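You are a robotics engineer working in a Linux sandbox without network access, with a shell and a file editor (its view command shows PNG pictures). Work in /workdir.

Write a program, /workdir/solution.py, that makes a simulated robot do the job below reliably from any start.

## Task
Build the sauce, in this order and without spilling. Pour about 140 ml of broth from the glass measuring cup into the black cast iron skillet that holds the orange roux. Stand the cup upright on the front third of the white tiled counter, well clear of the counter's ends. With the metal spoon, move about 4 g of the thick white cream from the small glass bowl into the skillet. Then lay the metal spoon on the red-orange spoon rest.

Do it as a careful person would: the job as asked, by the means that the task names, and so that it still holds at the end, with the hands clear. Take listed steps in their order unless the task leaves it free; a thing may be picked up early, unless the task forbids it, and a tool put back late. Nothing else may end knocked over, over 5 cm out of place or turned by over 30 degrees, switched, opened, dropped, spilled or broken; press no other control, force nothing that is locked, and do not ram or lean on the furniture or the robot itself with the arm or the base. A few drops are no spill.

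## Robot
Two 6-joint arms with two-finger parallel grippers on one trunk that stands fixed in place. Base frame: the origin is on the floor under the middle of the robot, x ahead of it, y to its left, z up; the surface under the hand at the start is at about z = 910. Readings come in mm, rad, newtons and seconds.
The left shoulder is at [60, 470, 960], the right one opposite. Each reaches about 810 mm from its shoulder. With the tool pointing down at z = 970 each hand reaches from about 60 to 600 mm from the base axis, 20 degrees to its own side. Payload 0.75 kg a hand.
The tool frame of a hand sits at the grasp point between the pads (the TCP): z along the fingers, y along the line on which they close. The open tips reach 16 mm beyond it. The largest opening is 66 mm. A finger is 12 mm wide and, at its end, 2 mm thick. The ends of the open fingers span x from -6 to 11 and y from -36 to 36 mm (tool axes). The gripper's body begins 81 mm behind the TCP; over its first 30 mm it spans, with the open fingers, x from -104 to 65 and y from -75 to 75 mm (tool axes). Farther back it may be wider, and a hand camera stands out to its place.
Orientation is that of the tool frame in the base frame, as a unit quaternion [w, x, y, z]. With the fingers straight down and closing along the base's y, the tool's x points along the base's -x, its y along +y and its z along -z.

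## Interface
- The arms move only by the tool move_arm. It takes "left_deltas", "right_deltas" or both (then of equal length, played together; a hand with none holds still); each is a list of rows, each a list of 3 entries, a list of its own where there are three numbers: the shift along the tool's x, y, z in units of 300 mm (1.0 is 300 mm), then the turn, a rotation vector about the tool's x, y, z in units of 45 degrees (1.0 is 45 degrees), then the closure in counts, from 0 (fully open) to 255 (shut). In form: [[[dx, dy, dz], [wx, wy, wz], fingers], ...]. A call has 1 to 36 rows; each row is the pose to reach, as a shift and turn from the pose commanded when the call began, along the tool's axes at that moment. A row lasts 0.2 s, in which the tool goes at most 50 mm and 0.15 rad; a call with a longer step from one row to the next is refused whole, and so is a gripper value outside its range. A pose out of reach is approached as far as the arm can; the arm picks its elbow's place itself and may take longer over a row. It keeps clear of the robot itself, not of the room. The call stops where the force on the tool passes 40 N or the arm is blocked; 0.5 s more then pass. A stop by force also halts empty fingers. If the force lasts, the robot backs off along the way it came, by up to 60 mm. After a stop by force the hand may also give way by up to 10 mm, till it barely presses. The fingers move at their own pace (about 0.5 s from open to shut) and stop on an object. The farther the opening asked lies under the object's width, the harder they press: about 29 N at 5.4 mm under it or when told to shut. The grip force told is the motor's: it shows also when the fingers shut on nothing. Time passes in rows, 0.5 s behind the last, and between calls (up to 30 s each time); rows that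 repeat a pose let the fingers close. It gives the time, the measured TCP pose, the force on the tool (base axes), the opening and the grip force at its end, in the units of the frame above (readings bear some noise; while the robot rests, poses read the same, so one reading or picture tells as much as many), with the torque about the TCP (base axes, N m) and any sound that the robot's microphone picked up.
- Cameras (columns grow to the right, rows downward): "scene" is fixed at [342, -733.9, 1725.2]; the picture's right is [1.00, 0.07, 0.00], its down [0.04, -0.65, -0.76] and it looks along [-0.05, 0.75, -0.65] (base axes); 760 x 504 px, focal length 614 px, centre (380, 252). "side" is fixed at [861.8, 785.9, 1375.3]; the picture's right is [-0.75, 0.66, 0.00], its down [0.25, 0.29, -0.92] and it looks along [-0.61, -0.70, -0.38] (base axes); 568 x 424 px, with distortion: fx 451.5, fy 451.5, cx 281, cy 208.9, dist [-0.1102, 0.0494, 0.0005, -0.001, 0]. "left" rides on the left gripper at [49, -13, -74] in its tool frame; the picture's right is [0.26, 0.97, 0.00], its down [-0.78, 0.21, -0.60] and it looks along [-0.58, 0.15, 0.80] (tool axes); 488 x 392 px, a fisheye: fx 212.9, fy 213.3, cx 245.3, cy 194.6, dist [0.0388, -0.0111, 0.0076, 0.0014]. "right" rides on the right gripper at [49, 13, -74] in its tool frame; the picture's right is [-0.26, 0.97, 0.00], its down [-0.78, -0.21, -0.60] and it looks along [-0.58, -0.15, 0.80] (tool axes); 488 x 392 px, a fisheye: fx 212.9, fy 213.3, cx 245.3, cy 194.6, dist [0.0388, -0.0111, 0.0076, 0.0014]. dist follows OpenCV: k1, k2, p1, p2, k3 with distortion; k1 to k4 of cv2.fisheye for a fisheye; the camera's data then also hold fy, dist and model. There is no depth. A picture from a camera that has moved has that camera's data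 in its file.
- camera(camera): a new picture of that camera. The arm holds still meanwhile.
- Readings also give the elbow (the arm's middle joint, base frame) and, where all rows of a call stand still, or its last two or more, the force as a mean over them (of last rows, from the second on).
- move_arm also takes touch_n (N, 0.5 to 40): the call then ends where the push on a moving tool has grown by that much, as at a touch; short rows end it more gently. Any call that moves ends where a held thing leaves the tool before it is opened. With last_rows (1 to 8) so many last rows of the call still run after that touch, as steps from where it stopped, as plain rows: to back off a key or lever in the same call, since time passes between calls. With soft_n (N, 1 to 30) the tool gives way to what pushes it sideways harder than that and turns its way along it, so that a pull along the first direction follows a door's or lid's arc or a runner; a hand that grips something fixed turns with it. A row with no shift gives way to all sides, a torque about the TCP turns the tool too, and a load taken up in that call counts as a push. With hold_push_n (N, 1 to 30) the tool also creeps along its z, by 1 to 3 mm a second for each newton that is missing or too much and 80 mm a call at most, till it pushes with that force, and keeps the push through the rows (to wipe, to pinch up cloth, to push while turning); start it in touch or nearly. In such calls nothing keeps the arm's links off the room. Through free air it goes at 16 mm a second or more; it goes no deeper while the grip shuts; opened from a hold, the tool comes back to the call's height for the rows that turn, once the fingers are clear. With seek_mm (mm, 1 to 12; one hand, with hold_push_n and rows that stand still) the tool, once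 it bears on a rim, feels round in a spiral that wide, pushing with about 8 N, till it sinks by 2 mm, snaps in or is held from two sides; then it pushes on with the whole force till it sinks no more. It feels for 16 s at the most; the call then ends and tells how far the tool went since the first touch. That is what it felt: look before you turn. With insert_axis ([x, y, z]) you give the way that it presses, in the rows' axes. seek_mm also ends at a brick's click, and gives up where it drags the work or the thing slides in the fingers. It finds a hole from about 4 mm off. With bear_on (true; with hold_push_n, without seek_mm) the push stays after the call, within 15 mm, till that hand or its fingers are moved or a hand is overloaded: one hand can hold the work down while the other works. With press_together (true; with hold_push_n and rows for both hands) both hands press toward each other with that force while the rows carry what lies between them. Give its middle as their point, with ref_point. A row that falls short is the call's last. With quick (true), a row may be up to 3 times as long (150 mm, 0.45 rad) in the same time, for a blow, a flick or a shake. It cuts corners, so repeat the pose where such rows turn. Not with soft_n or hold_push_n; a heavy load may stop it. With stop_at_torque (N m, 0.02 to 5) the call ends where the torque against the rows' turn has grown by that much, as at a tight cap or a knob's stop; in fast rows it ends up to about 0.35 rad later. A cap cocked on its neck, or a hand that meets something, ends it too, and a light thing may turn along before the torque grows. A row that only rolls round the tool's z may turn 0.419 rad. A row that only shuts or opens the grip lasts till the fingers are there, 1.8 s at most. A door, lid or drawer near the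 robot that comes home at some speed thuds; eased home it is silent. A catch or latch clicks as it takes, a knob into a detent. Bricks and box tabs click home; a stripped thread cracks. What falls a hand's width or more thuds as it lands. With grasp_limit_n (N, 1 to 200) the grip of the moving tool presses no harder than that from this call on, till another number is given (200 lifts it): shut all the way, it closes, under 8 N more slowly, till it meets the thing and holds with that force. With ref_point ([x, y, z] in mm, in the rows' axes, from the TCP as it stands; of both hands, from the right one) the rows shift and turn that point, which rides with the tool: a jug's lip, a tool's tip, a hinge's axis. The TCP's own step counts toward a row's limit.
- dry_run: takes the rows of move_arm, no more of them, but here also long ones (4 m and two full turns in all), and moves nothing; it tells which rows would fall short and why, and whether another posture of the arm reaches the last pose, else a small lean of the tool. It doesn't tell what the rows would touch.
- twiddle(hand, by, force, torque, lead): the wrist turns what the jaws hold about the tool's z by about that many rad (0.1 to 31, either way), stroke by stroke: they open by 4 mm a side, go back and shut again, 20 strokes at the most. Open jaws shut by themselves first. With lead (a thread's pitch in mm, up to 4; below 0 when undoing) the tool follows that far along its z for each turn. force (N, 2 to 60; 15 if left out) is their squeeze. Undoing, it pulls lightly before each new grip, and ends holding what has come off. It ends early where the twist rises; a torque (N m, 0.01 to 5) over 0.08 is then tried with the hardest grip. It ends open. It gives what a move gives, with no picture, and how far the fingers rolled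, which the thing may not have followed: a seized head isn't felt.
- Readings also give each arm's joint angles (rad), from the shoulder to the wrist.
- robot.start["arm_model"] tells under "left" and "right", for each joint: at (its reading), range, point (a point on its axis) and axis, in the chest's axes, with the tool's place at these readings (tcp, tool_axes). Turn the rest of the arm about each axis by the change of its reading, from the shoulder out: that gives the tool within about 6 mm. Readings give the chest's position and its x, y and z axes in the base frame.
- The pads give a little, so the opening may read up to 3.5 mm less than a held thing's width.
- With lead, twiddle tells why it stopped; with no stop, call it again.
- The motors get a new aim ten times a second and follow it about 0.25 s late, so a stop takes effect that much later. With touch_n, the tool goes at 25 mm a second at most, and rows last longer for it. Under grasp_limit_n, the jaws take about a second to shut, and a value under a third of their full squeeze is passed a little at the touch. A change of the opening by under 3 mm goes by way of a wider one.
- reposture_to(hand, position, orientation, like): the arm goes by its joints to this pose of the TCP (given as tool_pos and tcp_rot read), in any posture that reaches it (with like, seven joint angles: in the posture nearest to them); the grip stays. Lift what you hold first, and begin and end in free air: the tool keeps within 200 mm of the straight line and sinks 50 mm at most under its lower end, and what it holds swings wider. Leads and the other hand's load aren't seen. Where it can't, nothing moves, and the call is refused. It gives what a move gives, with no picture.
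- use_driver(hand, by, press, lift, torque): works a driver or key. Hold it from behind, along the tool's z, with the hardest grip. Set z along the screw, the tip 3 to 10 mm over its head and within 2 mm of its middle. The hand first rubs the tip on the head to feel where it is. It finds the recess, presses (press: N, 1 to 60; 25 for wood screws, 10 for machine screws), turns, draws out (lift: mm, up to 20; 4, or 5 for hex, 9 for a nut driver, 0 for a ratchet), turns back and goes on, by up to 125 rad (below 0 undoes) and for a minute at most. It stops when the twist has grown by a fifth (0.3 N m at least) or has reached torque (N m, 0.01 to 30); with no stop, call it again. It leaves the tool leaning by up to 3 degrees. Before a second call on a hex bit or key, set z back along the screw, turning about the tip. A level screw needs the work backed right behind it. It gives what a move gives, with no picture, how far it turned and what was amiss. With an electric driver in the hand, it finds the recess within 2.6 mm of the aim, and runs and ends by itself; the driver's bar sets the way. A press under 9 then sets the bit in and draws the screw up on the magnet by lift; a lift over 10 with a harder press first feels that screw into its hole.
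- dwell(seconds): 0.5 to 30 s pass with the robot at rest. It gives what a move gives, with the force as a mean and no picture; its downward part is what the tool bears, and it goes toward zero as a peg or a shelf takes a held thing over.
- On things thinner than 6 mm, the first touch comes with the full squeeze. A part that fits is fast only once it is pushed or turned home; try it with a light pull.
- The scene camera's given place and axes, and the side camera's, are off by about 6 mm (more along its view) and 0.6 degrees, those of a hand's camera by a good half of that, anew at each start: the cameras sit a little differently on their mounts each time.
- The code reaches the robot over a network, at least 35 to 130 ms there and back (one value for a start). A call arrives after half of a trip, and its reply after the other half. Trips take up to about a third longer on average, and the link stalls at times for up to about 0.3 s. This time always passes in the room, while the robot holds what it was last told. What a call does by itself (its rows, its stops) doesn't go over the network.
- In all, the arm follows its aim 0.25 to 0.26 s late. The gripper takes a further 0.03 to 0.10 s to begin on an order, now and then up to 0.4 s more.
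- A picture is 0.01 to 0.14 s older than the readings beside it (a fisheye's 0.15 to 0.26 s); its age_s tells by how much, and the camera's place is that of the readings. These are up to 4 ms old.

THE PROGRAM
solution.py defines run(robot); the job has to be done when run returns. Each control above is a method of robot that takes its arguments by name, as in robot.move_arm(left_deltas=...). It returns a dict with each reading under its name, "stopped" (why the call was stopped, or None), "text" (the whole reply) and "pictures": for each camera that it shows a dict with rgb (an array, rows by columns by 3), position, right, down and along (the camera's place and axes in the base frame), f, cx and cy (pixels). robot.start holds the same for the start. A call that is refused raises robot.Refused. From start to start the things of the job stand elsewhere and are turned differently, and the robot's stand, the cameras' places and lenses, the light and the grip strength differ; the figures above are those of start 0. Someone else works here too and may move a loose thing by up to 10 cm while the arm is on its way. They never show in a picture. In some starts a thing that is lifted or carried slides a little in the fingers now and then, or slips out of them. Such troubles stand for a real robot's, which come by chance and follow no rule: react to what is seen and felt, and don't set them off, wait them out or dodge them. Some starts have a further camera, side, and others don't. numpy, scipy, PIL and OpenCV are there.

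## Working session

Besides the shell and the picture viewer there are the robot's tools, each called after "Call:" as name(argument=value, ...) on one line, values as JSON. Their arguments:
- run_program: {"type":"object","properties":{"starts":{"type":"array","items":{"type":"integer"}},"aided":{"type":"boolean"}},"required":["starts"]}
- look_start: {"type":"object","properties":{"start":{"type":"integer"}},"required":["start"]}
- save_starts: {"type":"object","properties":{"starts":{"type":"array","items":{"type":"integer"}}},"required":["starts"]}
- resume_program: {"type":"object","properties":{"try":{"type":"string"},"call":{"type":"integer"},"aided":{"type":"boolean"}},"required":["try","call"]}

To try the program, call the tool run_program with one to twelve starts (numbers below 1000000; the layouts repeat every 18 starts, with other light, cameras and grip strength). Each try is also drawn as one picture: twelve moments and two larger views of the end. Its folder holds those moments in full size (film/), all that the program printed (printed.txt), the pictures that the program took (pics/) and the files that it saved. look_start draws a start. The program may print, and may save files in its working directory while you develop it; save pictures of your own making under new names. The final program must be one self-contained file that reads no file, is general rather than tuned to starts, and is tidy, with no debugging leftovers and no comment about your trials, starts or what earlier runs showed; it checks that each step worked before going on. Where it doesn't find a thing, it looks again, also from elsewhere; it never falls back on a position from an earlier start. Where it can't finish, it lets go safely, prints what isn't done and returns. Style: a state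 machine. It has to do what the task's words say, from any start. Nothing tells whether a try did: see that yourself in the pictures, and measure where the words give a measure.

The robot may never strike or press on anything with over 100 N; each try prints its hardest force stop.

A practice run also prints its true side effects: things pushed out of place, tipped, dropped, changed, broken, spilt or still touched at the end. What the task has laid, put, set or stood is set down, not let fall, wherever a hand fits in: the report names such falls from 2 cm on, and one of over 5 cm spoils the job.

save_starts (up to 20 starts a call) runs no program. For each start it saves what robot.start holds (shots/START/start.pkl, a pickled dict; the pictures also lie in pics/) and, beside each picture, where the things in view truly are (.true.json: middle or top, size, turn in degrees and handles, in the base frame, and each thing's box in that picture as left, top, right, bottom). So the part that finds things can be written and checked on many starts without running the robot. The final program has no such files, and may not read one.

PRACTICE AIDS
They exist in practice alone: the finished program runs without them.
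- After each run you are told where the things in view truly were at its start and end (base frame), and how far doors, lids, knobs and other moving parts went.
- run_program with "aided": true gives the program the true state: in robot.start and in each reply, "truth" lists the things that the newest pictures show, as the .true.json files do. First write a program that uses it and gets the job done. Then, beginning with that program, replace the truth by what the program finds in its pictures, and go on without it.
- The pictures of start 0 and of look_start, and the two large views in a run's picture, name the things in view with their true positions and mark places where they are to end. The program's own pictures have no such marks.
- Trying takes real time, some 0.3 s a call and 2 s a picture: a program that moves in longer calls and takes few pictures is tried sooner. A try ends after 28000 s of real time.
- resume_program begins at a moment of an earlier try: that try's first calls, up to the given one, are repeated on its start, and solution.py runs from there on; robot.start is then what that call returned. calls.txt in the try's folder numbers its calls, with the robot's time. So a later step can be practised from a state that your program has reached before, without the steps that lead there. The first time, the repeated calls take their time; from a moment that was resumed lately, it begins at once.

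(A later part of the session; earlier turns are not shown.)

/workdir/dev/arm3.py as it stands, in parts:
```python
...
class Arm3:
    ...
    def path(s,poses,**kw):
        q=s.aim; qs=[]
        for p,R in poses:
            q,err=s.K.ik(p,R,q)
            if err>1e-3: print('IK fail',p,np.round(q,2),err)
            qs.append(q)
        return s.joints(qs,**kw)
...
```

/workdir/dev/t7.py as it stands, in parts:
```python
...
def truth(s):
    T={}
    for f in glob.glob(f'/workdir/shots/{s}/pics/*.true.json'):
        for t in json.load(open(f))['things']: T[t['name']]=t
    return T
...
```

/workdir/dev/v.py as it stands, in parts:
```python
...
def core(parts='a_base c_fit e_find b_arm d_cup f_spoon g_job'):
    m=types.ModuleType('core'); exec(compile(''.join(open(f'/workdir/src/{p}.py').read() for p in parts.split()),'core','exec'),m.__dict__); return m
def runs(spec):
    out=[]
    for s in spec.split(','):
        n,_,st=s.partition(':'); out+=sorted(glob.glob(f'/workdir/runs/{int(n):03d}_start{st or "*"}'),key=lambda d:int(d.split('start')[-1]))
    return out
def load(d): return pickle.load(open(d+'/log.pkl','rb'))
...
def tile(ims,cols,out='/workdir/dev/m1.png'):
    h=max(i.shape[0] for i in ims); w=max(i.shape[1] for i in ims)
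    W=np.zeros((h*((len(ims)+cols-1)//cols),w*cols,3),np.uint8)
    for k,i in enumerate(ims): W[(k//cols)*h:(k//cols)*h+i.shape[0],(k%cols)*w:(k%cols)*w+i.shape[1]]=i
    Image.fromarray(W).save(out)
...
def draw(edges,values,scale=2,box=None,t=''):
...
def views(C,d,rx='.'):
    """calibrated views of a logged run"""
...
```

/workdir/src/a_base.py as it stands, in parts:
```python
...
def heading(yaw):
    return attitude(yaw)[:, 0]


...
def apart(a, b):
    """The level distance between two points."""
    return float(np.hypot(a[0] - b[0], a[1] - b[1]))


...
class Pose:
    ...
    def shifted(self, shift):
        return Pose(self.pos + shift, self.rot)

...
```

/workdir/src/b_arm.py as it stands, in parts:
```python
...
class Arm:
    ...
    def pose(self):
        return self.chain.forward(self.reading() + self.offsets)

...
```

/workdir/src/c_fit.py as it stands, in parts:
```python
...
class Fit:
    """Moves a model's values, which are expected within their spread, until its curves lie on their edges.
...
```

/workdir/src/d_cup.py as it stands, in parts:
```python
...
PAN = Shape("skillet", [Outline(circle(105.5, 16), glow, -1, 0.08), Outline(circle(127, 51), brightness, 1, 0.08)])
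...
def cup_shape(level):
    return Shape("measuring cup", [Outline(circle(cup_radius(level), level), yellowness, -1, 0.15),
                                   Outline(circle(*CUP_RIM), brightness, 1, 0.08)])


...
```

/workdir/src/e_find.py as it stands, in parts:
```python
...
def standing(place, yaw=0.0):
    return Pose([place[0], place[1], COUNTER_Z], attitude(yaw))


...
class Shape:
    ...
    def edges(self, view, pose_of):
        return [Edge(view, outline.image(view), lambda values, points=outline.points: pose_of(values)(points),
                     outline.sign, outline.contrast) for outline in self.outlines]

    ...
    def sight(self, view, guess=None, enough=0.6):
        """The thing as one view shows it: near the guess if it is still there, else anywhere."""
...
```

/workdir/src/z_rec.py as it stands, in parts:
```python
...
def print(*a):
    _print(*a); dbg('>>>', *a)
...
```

```bash
cd /workdir; python dev/v.py 24:12 'r:(check|take|pour|stand)' 4 1; grep -v 'survey\|rise' runs/024_start12/debug.txt | sed 's/ q \[[^]]*\]//; s/rot \[[^]]*\]//' | cut -c1-190 | head -90
```

```text
   #14 t=19.1 w6 r check_cup aim [ 403.2 -157.8 1078.6] err [-2.1  0.8 -3.9]  F [-3.0, -3.4, 2.9] w 66.0 ([420.0, -160.0, 959.0], -135.0, 0, 910.0)
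   [pic 6 call 15 right check_cup] ([420.0, -160.0, 959.0], -135.0, 0, 910.0)
   #16 t=22.2 w5 r take_cup aim [ 340.5 -229.7 1032.2] err [ 2.7 -0.1  0.8]  F [10.4, 9.4, 2.7] w 66.0 ([420.0, -160.0, 959.0], -135.0, 0, 910.0)
   [pic 7 call 17 right take_cup] ([420.0, -160.0, 959.0], -135.0, 0, 910.0)
   #18 t=23.8 w3 r take_cup aim [ 360.9 -212.7  994.8] err [-1.1 -0.2  1.1]  F [-0.2, -1.1, 6.5] w 38.0 ([420.0, -160.0, 959.0], -135.0, 0, 910.0)
   [pic 8 call 19 right take_cup] ([420.0, -160.0, 959.0], -135.0, 0, 910.0)
   #20 t=26.3 w4 r take_cup aim [ 386.  -189.   955.4] err [1.2 0.4 1.8]  F [-8.4, -8.0, 1.1] w 38.0 ([420.0, -160.0, 959.0], -135.0, 0, 910.0)
   #21 t=28.3 w6 r take_cup aim [ 386.  -189.   955.4] err [1.2 1.8 2.1]  F [-7.0, -4.7, 2.3] w 5.0 ([420.0, -159.0, 959.0], -135.0, 0, 910.0)
   [pic 9 call 22 right take_cup] ([420.0, -159.0, 959.0], -135.0, 0, 910.0)
   #23 t=30.4 w4 r take_cup.carry_cup aim [ 387.1 -187.2  982.5] err [ -1.6  -2.5 -15.6]  F [3.1, 4.0, -18.3] w 5.0 ([418.0, -162.0, 965.0], -135.0, 3, 912.0)
   [pic 10 call 24 right take_cup.watch_cup] ([418.0, -162.0, 965.0], -135.0, 3, 912.0)
   #25 t=32.5 w4 r take_cup.carry_cup aim [ 387.6 -186.7 1037.6] err [-1.1  0.4 -4.3]  F [2.0, 3.8, -16.4] w 5.0 ([419.0, -159.0, 1034.0], -135.0, 0, 986.0)
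   #26 t=34.7 w7 r pour aim [ 350.6 -102.2 1023.8] err [ 1.  -1.3  2.1]  F [-11.7, -11.5, -9.0] w 5.0 ([367.0, -65.0, 1028.0], -108.0, 1, 977.0)
   [pic 11 call 27 right pour.watch_cup] ([367.0, -65.0, 1028.0], -108.0, 1, 977.0)
pan 0.41 [ 0.76 -0.84  0.06]
   #28 t=37.6 w12 r pour.tip_cup aim [ 347.6 -111.8 1051.6] err [ 0.7 -0.1  1.6]  F [-11.6, -13.6, -13.0] w 5.0 ([364.0, -75.0, 1041.0], -108.0, 17, 976.0)
   [pic 12 call 29 right pour.watch_cup] ([364.0, -75.0, 1041.0], -108.0, 17, 976.0)
   #30 t=44.7 w113 r pour.tip_cup aim [ 348.8 -107.9 1074.2] err [-0.7  1.3  1.1]  F [-11.7, -16.8, -15.4] w 5.0 ([361.0, -77.0, 1049.0], -107.0, 38, 971.0)
   [pic 13 call 31 right pour.watch_cup] ([361.0, -77.0, 1049.0], -107.0, 38, 971.0)
tilted 39.35 38.45 51.5 60.22
   #32 t=49.8 w52 r pour.tip_cup aim [ 350.9 -101.7 1023. ] err [-1.4 -0.9 -5.1]  F [12.1, 13.3, -4.3] w 5.0 ([364.0, -64.0, 1019.0], -107.0, 0, 969.0)
   [pic 14 call 33 right pour.watch_cup] ([364.0, -64.0, 1019.0], -107.0, 0, 969.0)
upright 60.43 67.93 6.0
   #34 t=54.1 w17 r pour.tip_cup aim [ 348.  -111.  1069.7] err [-0.4  1.3  4. ]  F [-12.4, -16.5, -15.9] w 5.0 ([362.0, -79.0, 1049.0], -108.0, 34, 973.0)
   [pic 15 call 35 right pour.watch_cup] ([362.0, -79.0, 1049.0], -108.0, 34, 973.0)
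   #36 t=59.6 w104 r pour.tip_cup aim [ 350.8 -101.9 1079.6] err [0.7 1.4 1.6]  F [-14.4, -20.1, -17.2] w 5.0 ([363.0, -76.0, 1049.0], -108.0, 48, 969.0)
   [pic 16 call 37 right pour.watch_cup] ([363.0, -76.0, 1049.0], -108.0, 48, 969.0)
tilted 48.46 48.68 46.5 44.77
   #38 t=65.5 w54 r pour.tip_cup aim [ 351.  -101.4 1022.9] err [-2.5 -1.1 -5.2]  F [11.2, 12.0, -4.1] w 5.0 ([363.0, -64.0, 1018.0], -107.0, 1, 968.0)
   [pic 17 call 39 right pour.watch_cup] ([363.0, -64.0, 1018.0], -107.0, 1, 968.0)
upright 48.26 127.21 6.0
   #40 t=70.5 w16 r pour.tip_cup aim [ 350.1 -105.7 1073.6] err [-0.8  0.8  2.4]  F [-14.2, -18.5, -15.5] w 5.0 ([362.0, -76.0, 1048.0], -108.0, 40, 969.0)
   [pic 18 call 41 right pour.watch_cup] ([362.0, -76.0, 1048.0], -108.0, 40, 969.0)
   #42 t=74.1 w19 r pour.tip_cup aim [ 351.3 -100.2 1077.8] err [-0.1  1.   1.8]  F [-13.8, -20.0, -16.7] w 5.0 ([364.0, -73.0, 1049.0], -108.0, 44, 969.0)
   [pic 19 call 43 right pour.watch_cup] ([364.0, -73.0, 1049.0], -108.0, 44, 969.0)
tilted 48.76 48.82 45.99 46.35
   #44 t=80.0 w24 r pour.tip_cup aim [ 351.7  -99.1 1023.1] err [-0.8 -3.6 -5.1]  F [12.1, 12.4, -4.7] w 5.0 ([366.0, -64.0, 1021.0], -107.0, 3, 969.0)
   [pic 20 call 45 right pour.watch_cup] ([366.0, -64.0, 1021.0], -107.0, 3, 969.0)
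upright 46.94 133.41 6.0
   #46 t=82.4 w4 r stand_cup.put_cup_down.carry_cup aim [ 362.9 -193.8 1032.6] err [-1.2  0.4  1.2]  F [13.6, 10.6, -4.9] w 5.0 ([385.0, -158.0, 1035.0], -120.0, 1, 985.0)
   #47 t=84.0 w3 r stand_cup.put_cup_down.carry_cup aim [ 362.9 -193.8  982.6] err [0.1 0.7 2.7]  F [0.3, -1.8, 3.1] w 5.0 ([386.0, -158.0, 987.0], -120.0, 2, 936.0)
   [pic 21 call 48 right stand_cup.put_cup_down.watch_cup] ([386.0, -158.0, 987.0], -120.0, 2, 936.0)
   #49 t=85.7 w3 r stand_cup.put_cup_down.carry_cup aim [ 362.8 -194.1  964.7] err [1.4 0.  3.1]  F [0.4, -2.0, 1.5] w 5.0 ([388.0, -159.0, 969.0], -120.0, 1, 919.0)
   #50 t=87.5 w6 r stand_cup.put_cup_down.carry_cup aim [ 362.8 -194.1  947.7] err [1.1 0.9 9.6]  F [-0.3, -3.6, 10.2] w 5.0 ([387.0, -158.0, 959.0], -120.0, 2, 908.0)
   #51 t=89.0 w2 r stand_cup.put_cup_down aim [ 362.8 -194.1  947.7] err [1.1 1.3 7. ]  F [0.3, 0.3, 5.9] w 38.0 ([388.0, -156.0, 959.0], -120.0, 0, 910.0)
   #52 t=91.2 w3 r stand_cup.put_cup_down aim [ 328.  -252.8 1020.8] err [0.4 0.6 6.1]  F [1.7, 3.3, -8.8] w 38.0 ([388.0, -156.0, 959.0], -120.0, 0, 910.0)
   #53 t=92.6 w4 r stand_cup.put_cup_down aim [ 328.  -252.8 1070.8] err [ 1.3 -0.  -0.9]  F [3.9, 0.5, -7.7] w 66.0 ([388.0, -156.0, 959.0], -120.0, 0, 910.0)
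   #54 t=94.2 w2 r check_cup aim [ 371.1 -158.8 1075.3] err [ 1.2 -0.3 -2.9]  F [-10.2, -10.3, -7.5] w 66.0 ([388.0, -156.0, 959.0], -120.0, 0, 910.0)
   [pic 22 call 55 right check_cup] ([388.0, -156.0, 959.0], -120.0, 0, 910.0)
>>> 134 ml of broth are poured, and the cup stands upright.
   #69 t=122.2 w12 l take_spoon.move_left aim [ 357.8  329.5 1149.2] err [0.  0.3 1.1]  F [-13.6, 5.1, -11.6] w 66.0 ([386.0, 420.0, 919.0], 165.0, 0, 910.0)
   #70 t=125.4 w5 l take_spoon.move_left aim [ 387.3  418.5 1070. ] err [ 1.2 -0.6  0.6]  F [-2.5, -0.6, 1.5] w 66.0 ([386.0, 420.0, 919.0], 165.0, 0, 910.0)
   #71 t=126.6 w1 l take_spoon.move_left aim [ 387.3  418.6 1059.4] err [ 0.9  0.3 -0.6]  F [16.6, -3.8, 5.4] w 66.0 ([386.0, 420.0, 919.0], 165.0, 0, 910.0)
   [pic 29 call 72 left take_spoon] ([386.0, 420.0, 919.0], 165.0, 0, 910.0)
   #73 t=128.5 w2 l take_spoon.move_left aim [387.9 419.1 974.1] err [-0.6 -0.7  0.9]  F [2.0, -0.8, 6.7] w 32.0 ([386.0, 420.0, 919.0], 165.0, 0, 910.0)
   [pic 30 call 74 left take_spoon] ([386.0, 420.0, 919.0], 165.0, 0, 910.0)
   #75 t=129.9 w1 l take_spoon.move_left aim [387.  418.6 944.5] err [ 0.6 -0.3  1.3]  F [2.0, -0.1, 6.3] w 32.0 ([386.0, 420.0, 919.0], 165.0, 0, 910.0)
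   [pic 31 call 76 left take_spoon] ([386.0, 420.0, 919.0], 165.0, 0, 910.0)
   #77 t=131.7 w2 l take_spoon aim [387.2 418.3 928.4] err [-0.4 -0.3  0.8]  F [3.2, -0.8, 6.8] w 32.0 ([386.0, 420.0, 919.0], 165.0, 0, 910.0)
   #78 t=133.4 w3 l take_spoon aim [387.2 418.3 928.4] err [-0.7 -0.3 -0. ]  F [6.3, -0.6, 9.1] w 5.9 ([386.0, 420.0, 919.0], 164.0, 1, 910.0)
   #79 t=134.8 w2 l take_spoon aim [387.2 418.3 946.4] err [-1.   1.1 -4. ]  F [0.2, -0.9, -9.7] w 5.9 ([385.0, 421.0, 933.0], 164.0, 1, 923.0)
   [pic 32 call 80 left take_spoon.watch_spoon] ([385.0, 421.0, 933.0], 164.0, 1, 923.0)
spoon 0.94 5.9 [94.36 -1.1  14.68] -0.26
   #81 t=136.8 w4 l take_spoon aim [ 387.2  418.3 1046.4] err [ 0.6 -0.6 -2.6]  F [-0.8, 1.0, -9.0] w 5.9 ([387.0, 419.0, 1034.0], 163.0, 0, 1025.0)
   #82 t=138.1 w8 l scoop.move_left aim [ 387.2  418.3 1070. ] err [-0.9 -0.5 -1.9]  F [1.2, 0.5, -8.8] w 5.9 ([385.0, 419.0, 1059.0], 163.0, 0, 1049.0)
   #83 t=143.1 w9 l scoop.move_left aim [ 359.3  268.4 1070. ] err [-0.4  0.4  4.3]  F [10.3, -9.9, 4.9] w 5.9 ([366.0, 268.0, 1065.0], -7.0, 14, 1033.0)
   #84 t=144.3 w2 l scoop.move_left aim [ 359.3  268.4 1031.1] err [-1.2  2.8  1.9]  F [-0.7, -2.4, 6.1] w 5.9 ([366.0, 271.0, 1024.0], -7.0, 14, 993.0)
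   [pic 33 call 85 left scoop.watch_spoon] ([366.0, 271.0, 1024.0], -7.0, 14, 993.0)
spoon 0.76 5.9 [94.29 -1.24 14.71] -0.43
load 0.0
   #86 t=147.8 w5 l scoop.dip aim [ 364.   267.5 1007.4] err [ 2.2 -0.8 -1.7]  F [-13.0, 7.3, -6.5] w 5.9 ([366.0, 267.0, 996.0], -7.0, 30, 940.0)
   [pic 34 call 87 left scoop.dip.watch_spoon] ([366.0, 267.0, 996.0], -7.0, 30, 940.0)
spoon 0.89 5.9 [94.32 -1.17 14.9 ] -0.64
bowl 0.79 [-0.23  0.64 -0.86]
   #88 t=149.3 w3 l scoop.dip aim [ 363.9  268.1 1006.7] err [-0.4 -1.1 -3.3]  F [14.1, -9.6, 1.0] w 5.9 ([363.0, 268.0, 994.0], -7.0, 31, 937.0)
   #89 t=150.3 w2 l scoop.dip aim [ 363.9  268.1 1006.7] err [-0.9 -0.4 -1.6]  F [14.3, -9.9, 2.3] w 5.9 ([362.0, 268.0, 995.0], -7.0, 31, 939.0)
   #90 t=151.4 w2 l scoop.dip aim [ 363.9  268.1 1006.7] err [ 1.5  0.6 -0.6]  F [11.2, -8.9, 0.5] w 5.9 ([365.0, 270.0, 996.0], -7.0, 30, 941.0)
   #91 t=152.4 w2 l scoop.dip aim [ 363.9  268.1 1006.7] err [ 0.3  0.3 -0.2]  F [8.1, -5.3, -3.5] w 5.9 ([364.0, 269.0, 996.0], -7.0, 31, 940.0)
   #92 t=154.6 w11 l scoop.dip aim [366.8 267.7 978.7] err [ 1.3 -0.6  2.6]  F [1.6, -1.6, 6.3] w 5.9 ([368.0, 268.0, 971.0], -7.0, 30, 916.0)
dip 12.0 -9.05
   #93 t=156.2 w11 l scoop.dip aim [ 358.4  268.8 1036.9] err [-1.7 -0.8 -0.4]  F [1.6, -0.4, -9.2] w 5.9 ([362.0, 268.0, 1027.0], -7.0, 4, 1011.0)
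   #94 t=158.5 w7 l scoop.dip aim [ 360.   268.6 1031.3] err [-0.9 -0.   1.8]  F [9.4, -10.4, 3.0] w 5.9 ([367.0, 268.0, 1024.0], -7.0, 13, 994.0)
   [pic 35 call 95 left scoop.watch_spoon] ([367.0, 268.0, 1024.0], -7.0, 13, 994.0)
spoon 0.89 5.9 [94.33 -1.26 14.28] -0.41
load 7.18
   #96 t=162.0 w11 l scoop.dip aim [ 363.7  267.4 1008. ] err [ 0.6 -0.8 -0. ]  F [-13.1, 7.9, -7.3] w 5.9 ([364.0, 268.0, 998.0], -8.0, 31, 942.0)
   [pic 36 call 97 left scoop.dip.watch_spoon] ([364.0, 268.0, 998.0], -8.0, 31, 942.0)
spoon 0.77 5.9 [94.32 -1.43 13.12] 0.28
bowl 0.53 [-1.06 -0.52 -1.62]
   #98 t=163.6 w9 l scoop.dip aim [ 362.6  267.1 1006.3] err [ 1.8 -0.2 -1. ]  F [15.0, -7.7, 3.1] w 5.9 ([364.0, 268.0, 995.0], -7.0, 30, 940.0)
```

View /workdir/dev/m1.png

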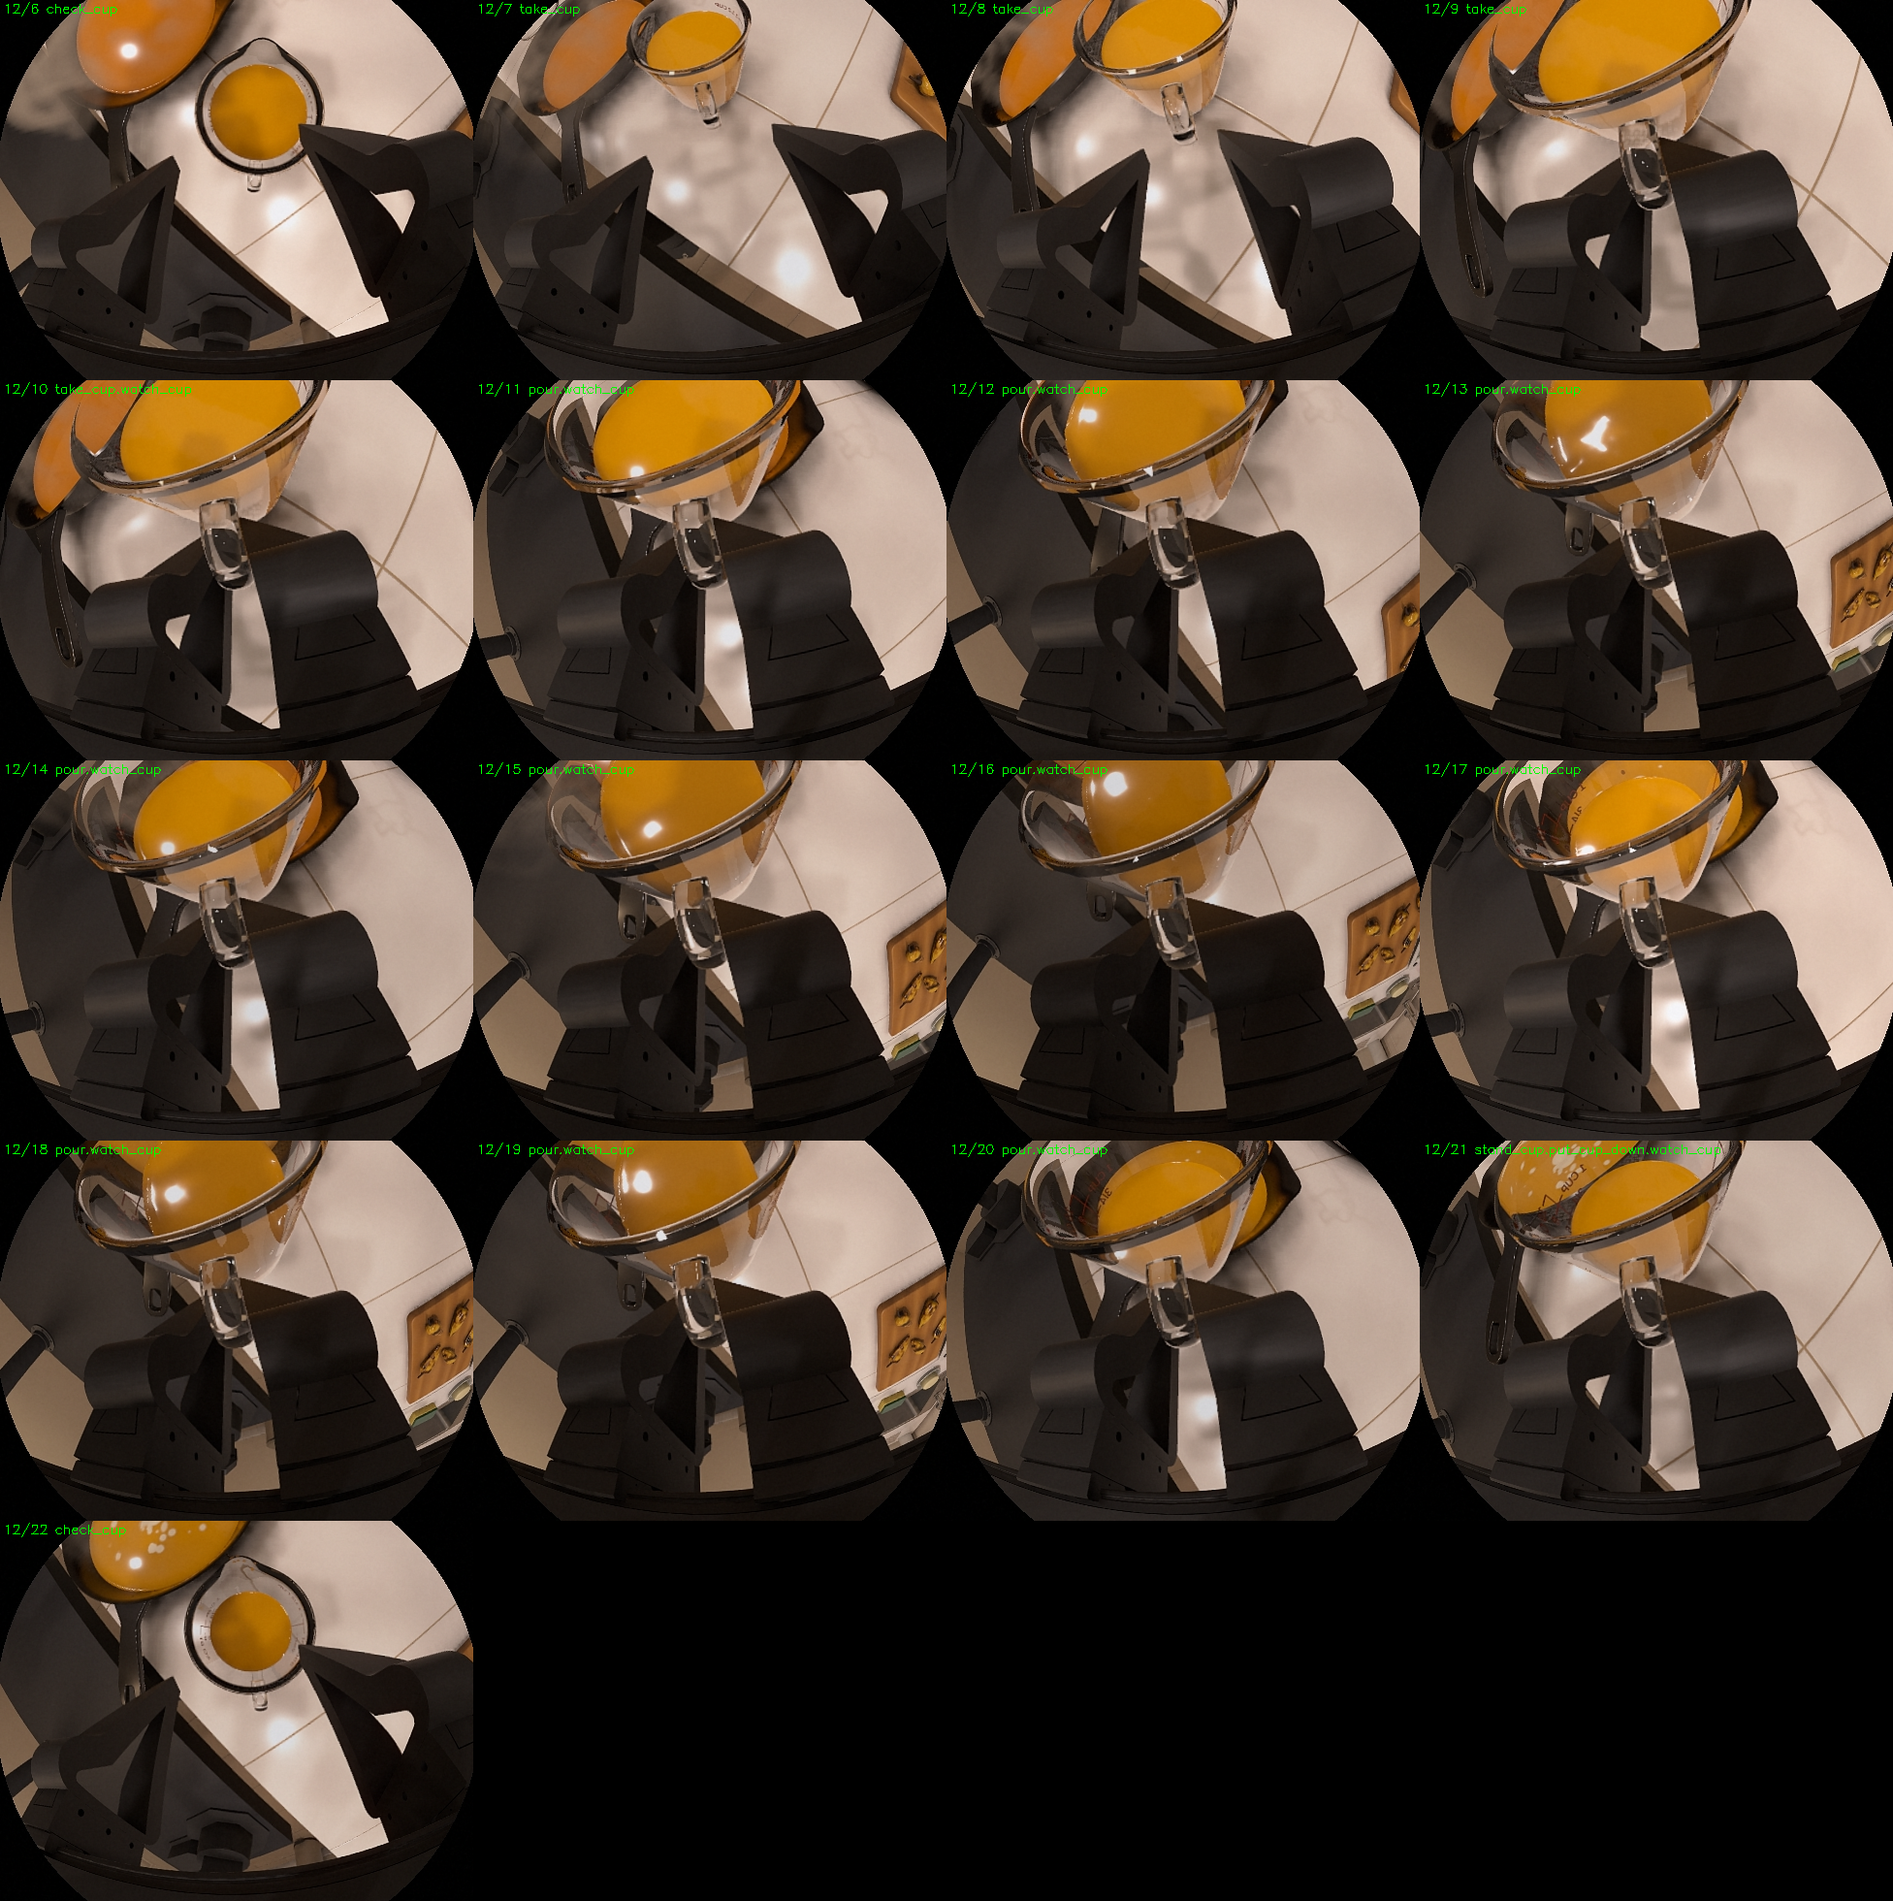

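```bash
cd /workdir; ls runs/024_start12 runs/019_start7; for d in runs/01[6-9]* runs/02[0-2]*; do echo $d; ls $d | tr '\n' ' '; echo; done; python - <<'E'
import sys; sys.path.insert(0,'dev')
from v import *
L=load('runs/024_start12')
for e in L[::-1]:
    if e['kind']=='camera':
        for t in e['r']['truth']: print(t)
        break
E
```

```text
runs/019_start7:
calls.txt
film
film.png
log.pkl
pics
printed.txt
solution.py

runs/024_start12:
cal.pkl
calls.txt
debug.txt
film
film.png
log.pkl
pics
printed.txt
solution.py
start.pkl
runs/016_start7
calls.txt film film.png log.pkl pics printed.txt solution.py 
runs/017_start7
calls.txt film film.png log.pkl pics printed.txt solution.py 
runs/018_start7
calls.txt film film.png log.pkl pics printed.txt solution.py 
runs/019_start7
calls.txt film film.png log.pkl pics printed.txt solution.py 
runs/020_start7
calls.txt film film.png log.pkl pics printed.txt solution.py 
runs/021_start7
calls.txt film film.png pics printed.txt solution.py 
runs/022_start7
calls.txt film film.png log.pkl pics printed.txt solution.py 
{'name': 'measuring cup', 'centre': [388.0, -156.0, 959.0], 'size': [128.0, 99.0, 97.0], 'yaw': -120.0, 'tilt': 0, 'foot_top_z': [910.0, 1007.0], 'handles': [[359.0, -206.0, 965.0]]}
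{'name': 'cast iron skillet', 'centre': [365.0, 15.0, 935.0], 'size': [386.0, 254.0, 50.0], 'yaw': -135.0, 'tilt': 0, 'foot_top_z': [910.0, 960.0], 'handles': [[272.0, -78.0, 951.0]]}
{'name': 'front counter', 'top': [400.0, -70.0, 910.0], 'size': [1240.0, 230.0], 'yaw': -90.0}
{'name': 'spoon', 'centre': [407.0, 535.0, 923.0], 'size': [189.0, 39.0, 18.0], 'yaw': 0.0, 'tilt': 0, 'foot_top_z': [914.0, 932.0], 'handles': [[380.0, 535.0, 922.0]]}
{'name': 'prep bowl', 'centre': [430.0, 260.0, 932.0], 'size': [114.0, 111.0, 44.0], 'yaw': -90.0, 'tilt': 0, 'foot_top_z': [910.0, 954.0]}
{'name': 'spoon rest', 'centre': [410.0, 535.0, 917.0], 'size': [98.0, 230.0, 14.0], 'yaw': -90.0, 'tilt': 0, 'foot_top_z': [910.0, 924.0]}
{'name': 'sausage slice', 'centre': [695.0, 477.0, 935.0], 'size': [34.0, 34.0, 8.0], 'yaw': -23.0, 'tilt': 0, 'foot_top_z': [931.0, 939.0]}
{'name': 'sausage half slice', 'centre': [711.0, 456.0, 934.0], 'size': [17.0, 30.0, 7.0], 'yaw': 100.0, 'tilt': 0, 'foot_top_z': [931.0, 938.0]}
{'name': 'sausage slice', 'centre': [722.0, 495.0, 934.0], 'size': [31.0, 31.0, 7.0], 'yaw': 44.0, 'tilt': 0, 'foot_top_z': [931.0, 938.0]}
{'name': 'sausage slice', 'centre': [726.0, 536.0, 934.0], 'size': [35.0, 33.0, 7.0], 'yaw': 111.0, 'tilt': 0, 'foot_top_z': [931.0, 938.0]}
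{'name': 'sausage slice', 'centre': [729.0, 499.0, 941.0], 'size': [32.0, 30.0, 6.0], 'yaw': -156.0, 'tilt': 2, 'foot_top_z': [937.0, 945.0]}
{'name': 'sausage half slice', 'centre': [706.0, 412.0, 935.0], 'size': [17.0, 32.0, 8.0], 'yaw': -178.0, 'tilt': 0, 'foot_top_z': [931.0, 939.0]}
{'name': 'sausage slice', 'centre': [741.0, 571.0, 934.0], 'size': [29.0, 31.0, 7.0], 'yaw': -173.0, 'tilt': 0, 'foot_top_z': [931.0, 938.0]}
{'name': 'sausage slice', 'centre': [748.0, 512.0, 947.0], 'size': [31.0, 29.0, 6.0], 'yaw': -47.0, 'tilt': 4, 'foot_top_z': [943.0, 952.0]}
{'name': 'sausage slice', 'centre': [738.0, 453.0, 941.0], 'size': [30.0, 32.0, 7.0], 'yaw': 3.0, 'tilt': 0, 'foot_top_z': [938.0, 945.0]}
{'name': 'sausage slice', 'centre': [744.0, 457.0, 935.0], 'size': [31.0, 31.0, 7.0], 'yaw': -123.0, 'tilt': 0, 'foot_top_z': [931.0, 938.0]}
```

```bash
cd /workdir/dev; cat > t24.py <<'E'
from v import *
C=core()
ims=[]
for d in runs('24'):
    V=views(C,d,'r:.*survey$')
    for k in range(0,len(V),6):
        t=V[k].truth.get('cast iron skillet')
        print(d[-7:],k,'pan',[round(C.PAN.sight(v).sureness,2) for v in V[k:k+6]],'cup',[round(C.cup_shape(70).sight(v).sureness,2) for v in V[k:k+6]])
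E
time python t24.py
```

```text
_start1 0 pan [0.15, 0.08, 0.66, 0.72, 0.01, 0.05] cup [0.36, 0.56, 0.81, 0.4, 0.64, 0.6]
_start1 6 pan [0.05, 0.07, 0.56, 0.64, 0.11, 0.1] cup [0.1, 0.39, 0.75, 0.87, 0.53, 0.14]
_start1 12 pan [0.14, 0.05, 0.63, 0.77, 0.1, 0.09] cup [0.43, 0.62, 0.75, 0.07, 0.44, 0.64]
_start1 18 pan [0.11, 0.08, 0.63, 0.7, 0.07, 0.09] cup [0.41, 0.57, 0.81, 0.3, 0.35, 0.32]
_start1 24 pan [0.03, 0.06, 0.55, 0.59, 0.11, 0.08] cup [0.11, 0.41, 0.75, 0.86, 0.49, 0.16]
_start1 30 pan [0.18, 0.11, 0.82, 0.83, 0.08, 0.1] cup [0.14, 0.09, 0.1, 0.12, 0.16, 0.11]
_start1 36 pan [0.15, 0.09, 0.83, 0.8, 0.12, 0.1] cup [0.11, 0.12, 0.09, 0.08, 0.17, 0.08]
_start1 42 pan [0.09, 0.07, 0.62, 0.79, 0.09, 0.11] cup [0.08, 0.07, 0.11, 0.14, 0.2, 0.19]
_start1 48 pan [0.14, 0.1, 0.82, 0.79, 0.09, 0.09] cup [0.15, 0.1, 0.1, 0.04, 0.15, 0.11]
_start4 0 pan [0.03, 0.09, 0.64, 0.7, 0.01, 0.0] cup [0.42, 0.59, 0.85, 0.48, 0.57, 0.47]
_start4 6 pan [0.05, 0.04, 0.2, 0.23, 0.14, 0.1] cup [0.19, 0.13, 0.06, 0.1, 0.17, 0.13]
_start4 12 pan [0.0, 0.06, 0.16, 0.26, 0.13, 0.14] cup [0.19, 0.09, 0.16, 0.0, 0.0, 0.04]
_start4 18 pan [0.06, 0.08, 0.18, 0.3, 0.13, 0.12] cup [0.17, 0.17, 0.05, 0.0, 0.13, 0.27]
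_start4 24 pan [0.05, 0.05, 0.19, 0.22, 0.09, 0.06] cup [0.19, 0.17, 0.06, 0.13, 0.18, 0.12]
_start5 0 pan [0.11, 0.31, 0.74, 0.71, 0.77, 0.12] cup [0.63, 0.48, 0.39, 0.05, 0.94, 0.89]
_start5 6 pan [0.09, 0.26, 0.79, 0.84, 0.68, 0.05] cup [0.29, 0.61, 0.58, 0.5, 0.83, 0.73]
_start5 12 pan [0.17, 0.28, 0.75, 0.7, 0.81, 0.08] cup [0.77, 0.43, 0.48, 0.0, 0.92, 0.84]
_start5 18 pan [0.12, 0.29, 0.73, 0.65, 0.82, 0.1] cup [0.69, 0.65, 0.46, 0.0, 0.92, 0.92]
_start9 0 pan [0.1, 0.1, 0.64, 0.61, 0.07, 0.06] cup [0.14, 0.53, 0.92, 0.85, 0.52, 0.03]
_start9 6 pan [0.0, 0.03, 0.45, 0.06, 0.11, 0.08] cup [0.12, 0.1, 0.66, 0.67, 0.38, 0.13]
_start9 12 pan [0.12, 0.1, 0.61, 0.6, 0.02, 0.11] cup [0.28, 0.6, 0.88, 0.67, 0.46, 0.04]
_start9 18 pan [0.1, 0.11, 0.55, 0.61, 0.05, 0.08] cup [0.15, 0.5, 0.9, 0.76, 0.5, 0.09]
_start9 24 pan [0.0, 0.06, 0.46, 0.1, 0.11, 0.06] cup [0.12, 0.09, 0.65, 0.69, 0.37, 0.15]
_start9 30 pan [0.12, 0.08, 0.52, 0.66, 0.04, 0.1] cup [0.29, 0.56, 0.89, 0.6, 0.54, 0.02]
start12 0 pan [0.04, 0.05, 0.59, 0.63, 0.02, 0.09] cup [0.08, 0.37, 0.75, 0.9, 0.63, 0.11]
start16 0 pan [0.36, 0.48, 0.64, 0.73, 0.84, 0.53] cup [0.63, 0.39, 0.48, 0.04, 0.81, 0.82]
start16 6 pan [0.0, 0.42, 0.85, 0.86, 0.8, 0.07] cup [0.17, 0.39, 0.48, 0.22, 0.58, 0.37]
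start16 12 pan [0.48, 0.54, 0.87, 0.86, 0.84, 0.57] cup [0.35, 0.26, 0.16, 0.13, 0.52, 0.45]
start16 18 pan [0.28, 0.63, 0.86, 0.81, 0.85, 0.41] cup [0.32, 0.38, 0.38, 0.07, 0.5, 0.54]
start16 24 pan [0.0, 0.4, 0.85, 0.86, 0.81, 0.06] cup [0.16, 0.4, 0.41, 0.2, 0.58, 0.4]
real	0m41.647s
user	1m17.327s
sys	0m1.650s
```

```bash
cd /workdir/dev; cat > t24.py <<'E'
from v import *
C=core()
ims=[]
for spec,idx in (('24:4',(2,3,8,9)),('24:9',(2,3,8,9)),('24:12',(2,3)),('24:1',(2,3))):
    V=views(C,runs(spec)[0],'r:.*survey$')
    for i in idx:
        v=V[i]; g=C.PAN.sight(v); t=v.truth['cast iron skillet']; tp=C.standing(np.array(t['centre'][:2])-66*C.heading(t['yaw'])[:2])
        p=g.pose if C.apart(g.pose.pos,tp.pos)<25 else tp
        f=C.Fit(C.PAN.edges(v,lambda x:p.shifted(x)),np.zeros(3),[2.5,2.5,2])
        print(v.name,g.sureness,g.pose.pos-tp.pos,f.support,f.seen)
        ims.append(draw(f.edges,f.values,1,None,v.name))
tile(ims,4)
E
time python t24.py
```

```text
4/2 find_cup.survey 0.6361306073146477 [-9.97  2.04  2.77] [0.8678881942533826, 0.5051044954687884] [0.7605633802816901, 0.5070422535211268]
4/3 find_cup.survey 0.7011670054815606 [-10.21   2.15   2.47] [0.8810268066632199, 0.5784107351880013] [1.0, 0.8732394366197183]
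4/15 find_cup.survey 0.20393548194968283 [ 5.17 -2.78 -0.75] [0.43712128282052093, 0.12339824336658671] [0.5492957746478874, 0.5070422535211268]
4/16 find_cup.survey 0.22755603084304385 [ 6.34  0.31 -0.87] [0.3453803940316639, 0.1568497803045634] [0.8732394366197183, 0.8450704225352113]
9/2 find_cup.survey 0.6387960397338371 [-10.77  -1.5    2.13] [0.7968373721369536, 0.5224429053603404] [0.8450704225352113, 0.352112676056338]
9/3 find_cup.survey 0.6060571969525432 [-10.13  -1.15   3.3 ] [0.7169087343386897, 0.5413319622442188] [0.9577464788732394, 0.9014084507042254]
9/12 find_cup.survey 0.44753015434107035 [-11.    -3.66   5.12] [0.6568262142450862, 0.4181692395015226] [0.6619718309859155, 0.38028169014084506]
9/13 find_cup.survey 0.060838576103930175 [  70.06 -233.03   -0.34] [0.751955074055775, 0.37005021843561775] [0.8732394366197183, 0.8450704225352113]
12/2 find_cup.survey 0.587983563082551 [-8.14 -0.36  0.55] [0.4968576518959503, 0.6938223434541457] [0.5633802816901409, 0.6338028169014085]
12/3 find_cup.survey 0.6344174460492222 [-7.9   0.56 -0.62] [0.7008587350257246, 0.5649269717431011] [0.8732394366197183, 0.8309859154929577]
1/2 find_cup.survey 0.655229549245747 [-14.07   2.23   2.46] [0.8716698320943992, 0.5181365335733742] [0.8309859154929577, 0.6197183098591549]
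1/3 find_cup.survey 0.7193004885202926 [-15.86   3.31   3.55] [0.9146078129985534, 0.6060700432623809] [0.9577464788732394, 0.9014084507042254]
real	0m4.750s
user	0m6.583s
sys	0m0.295s
```

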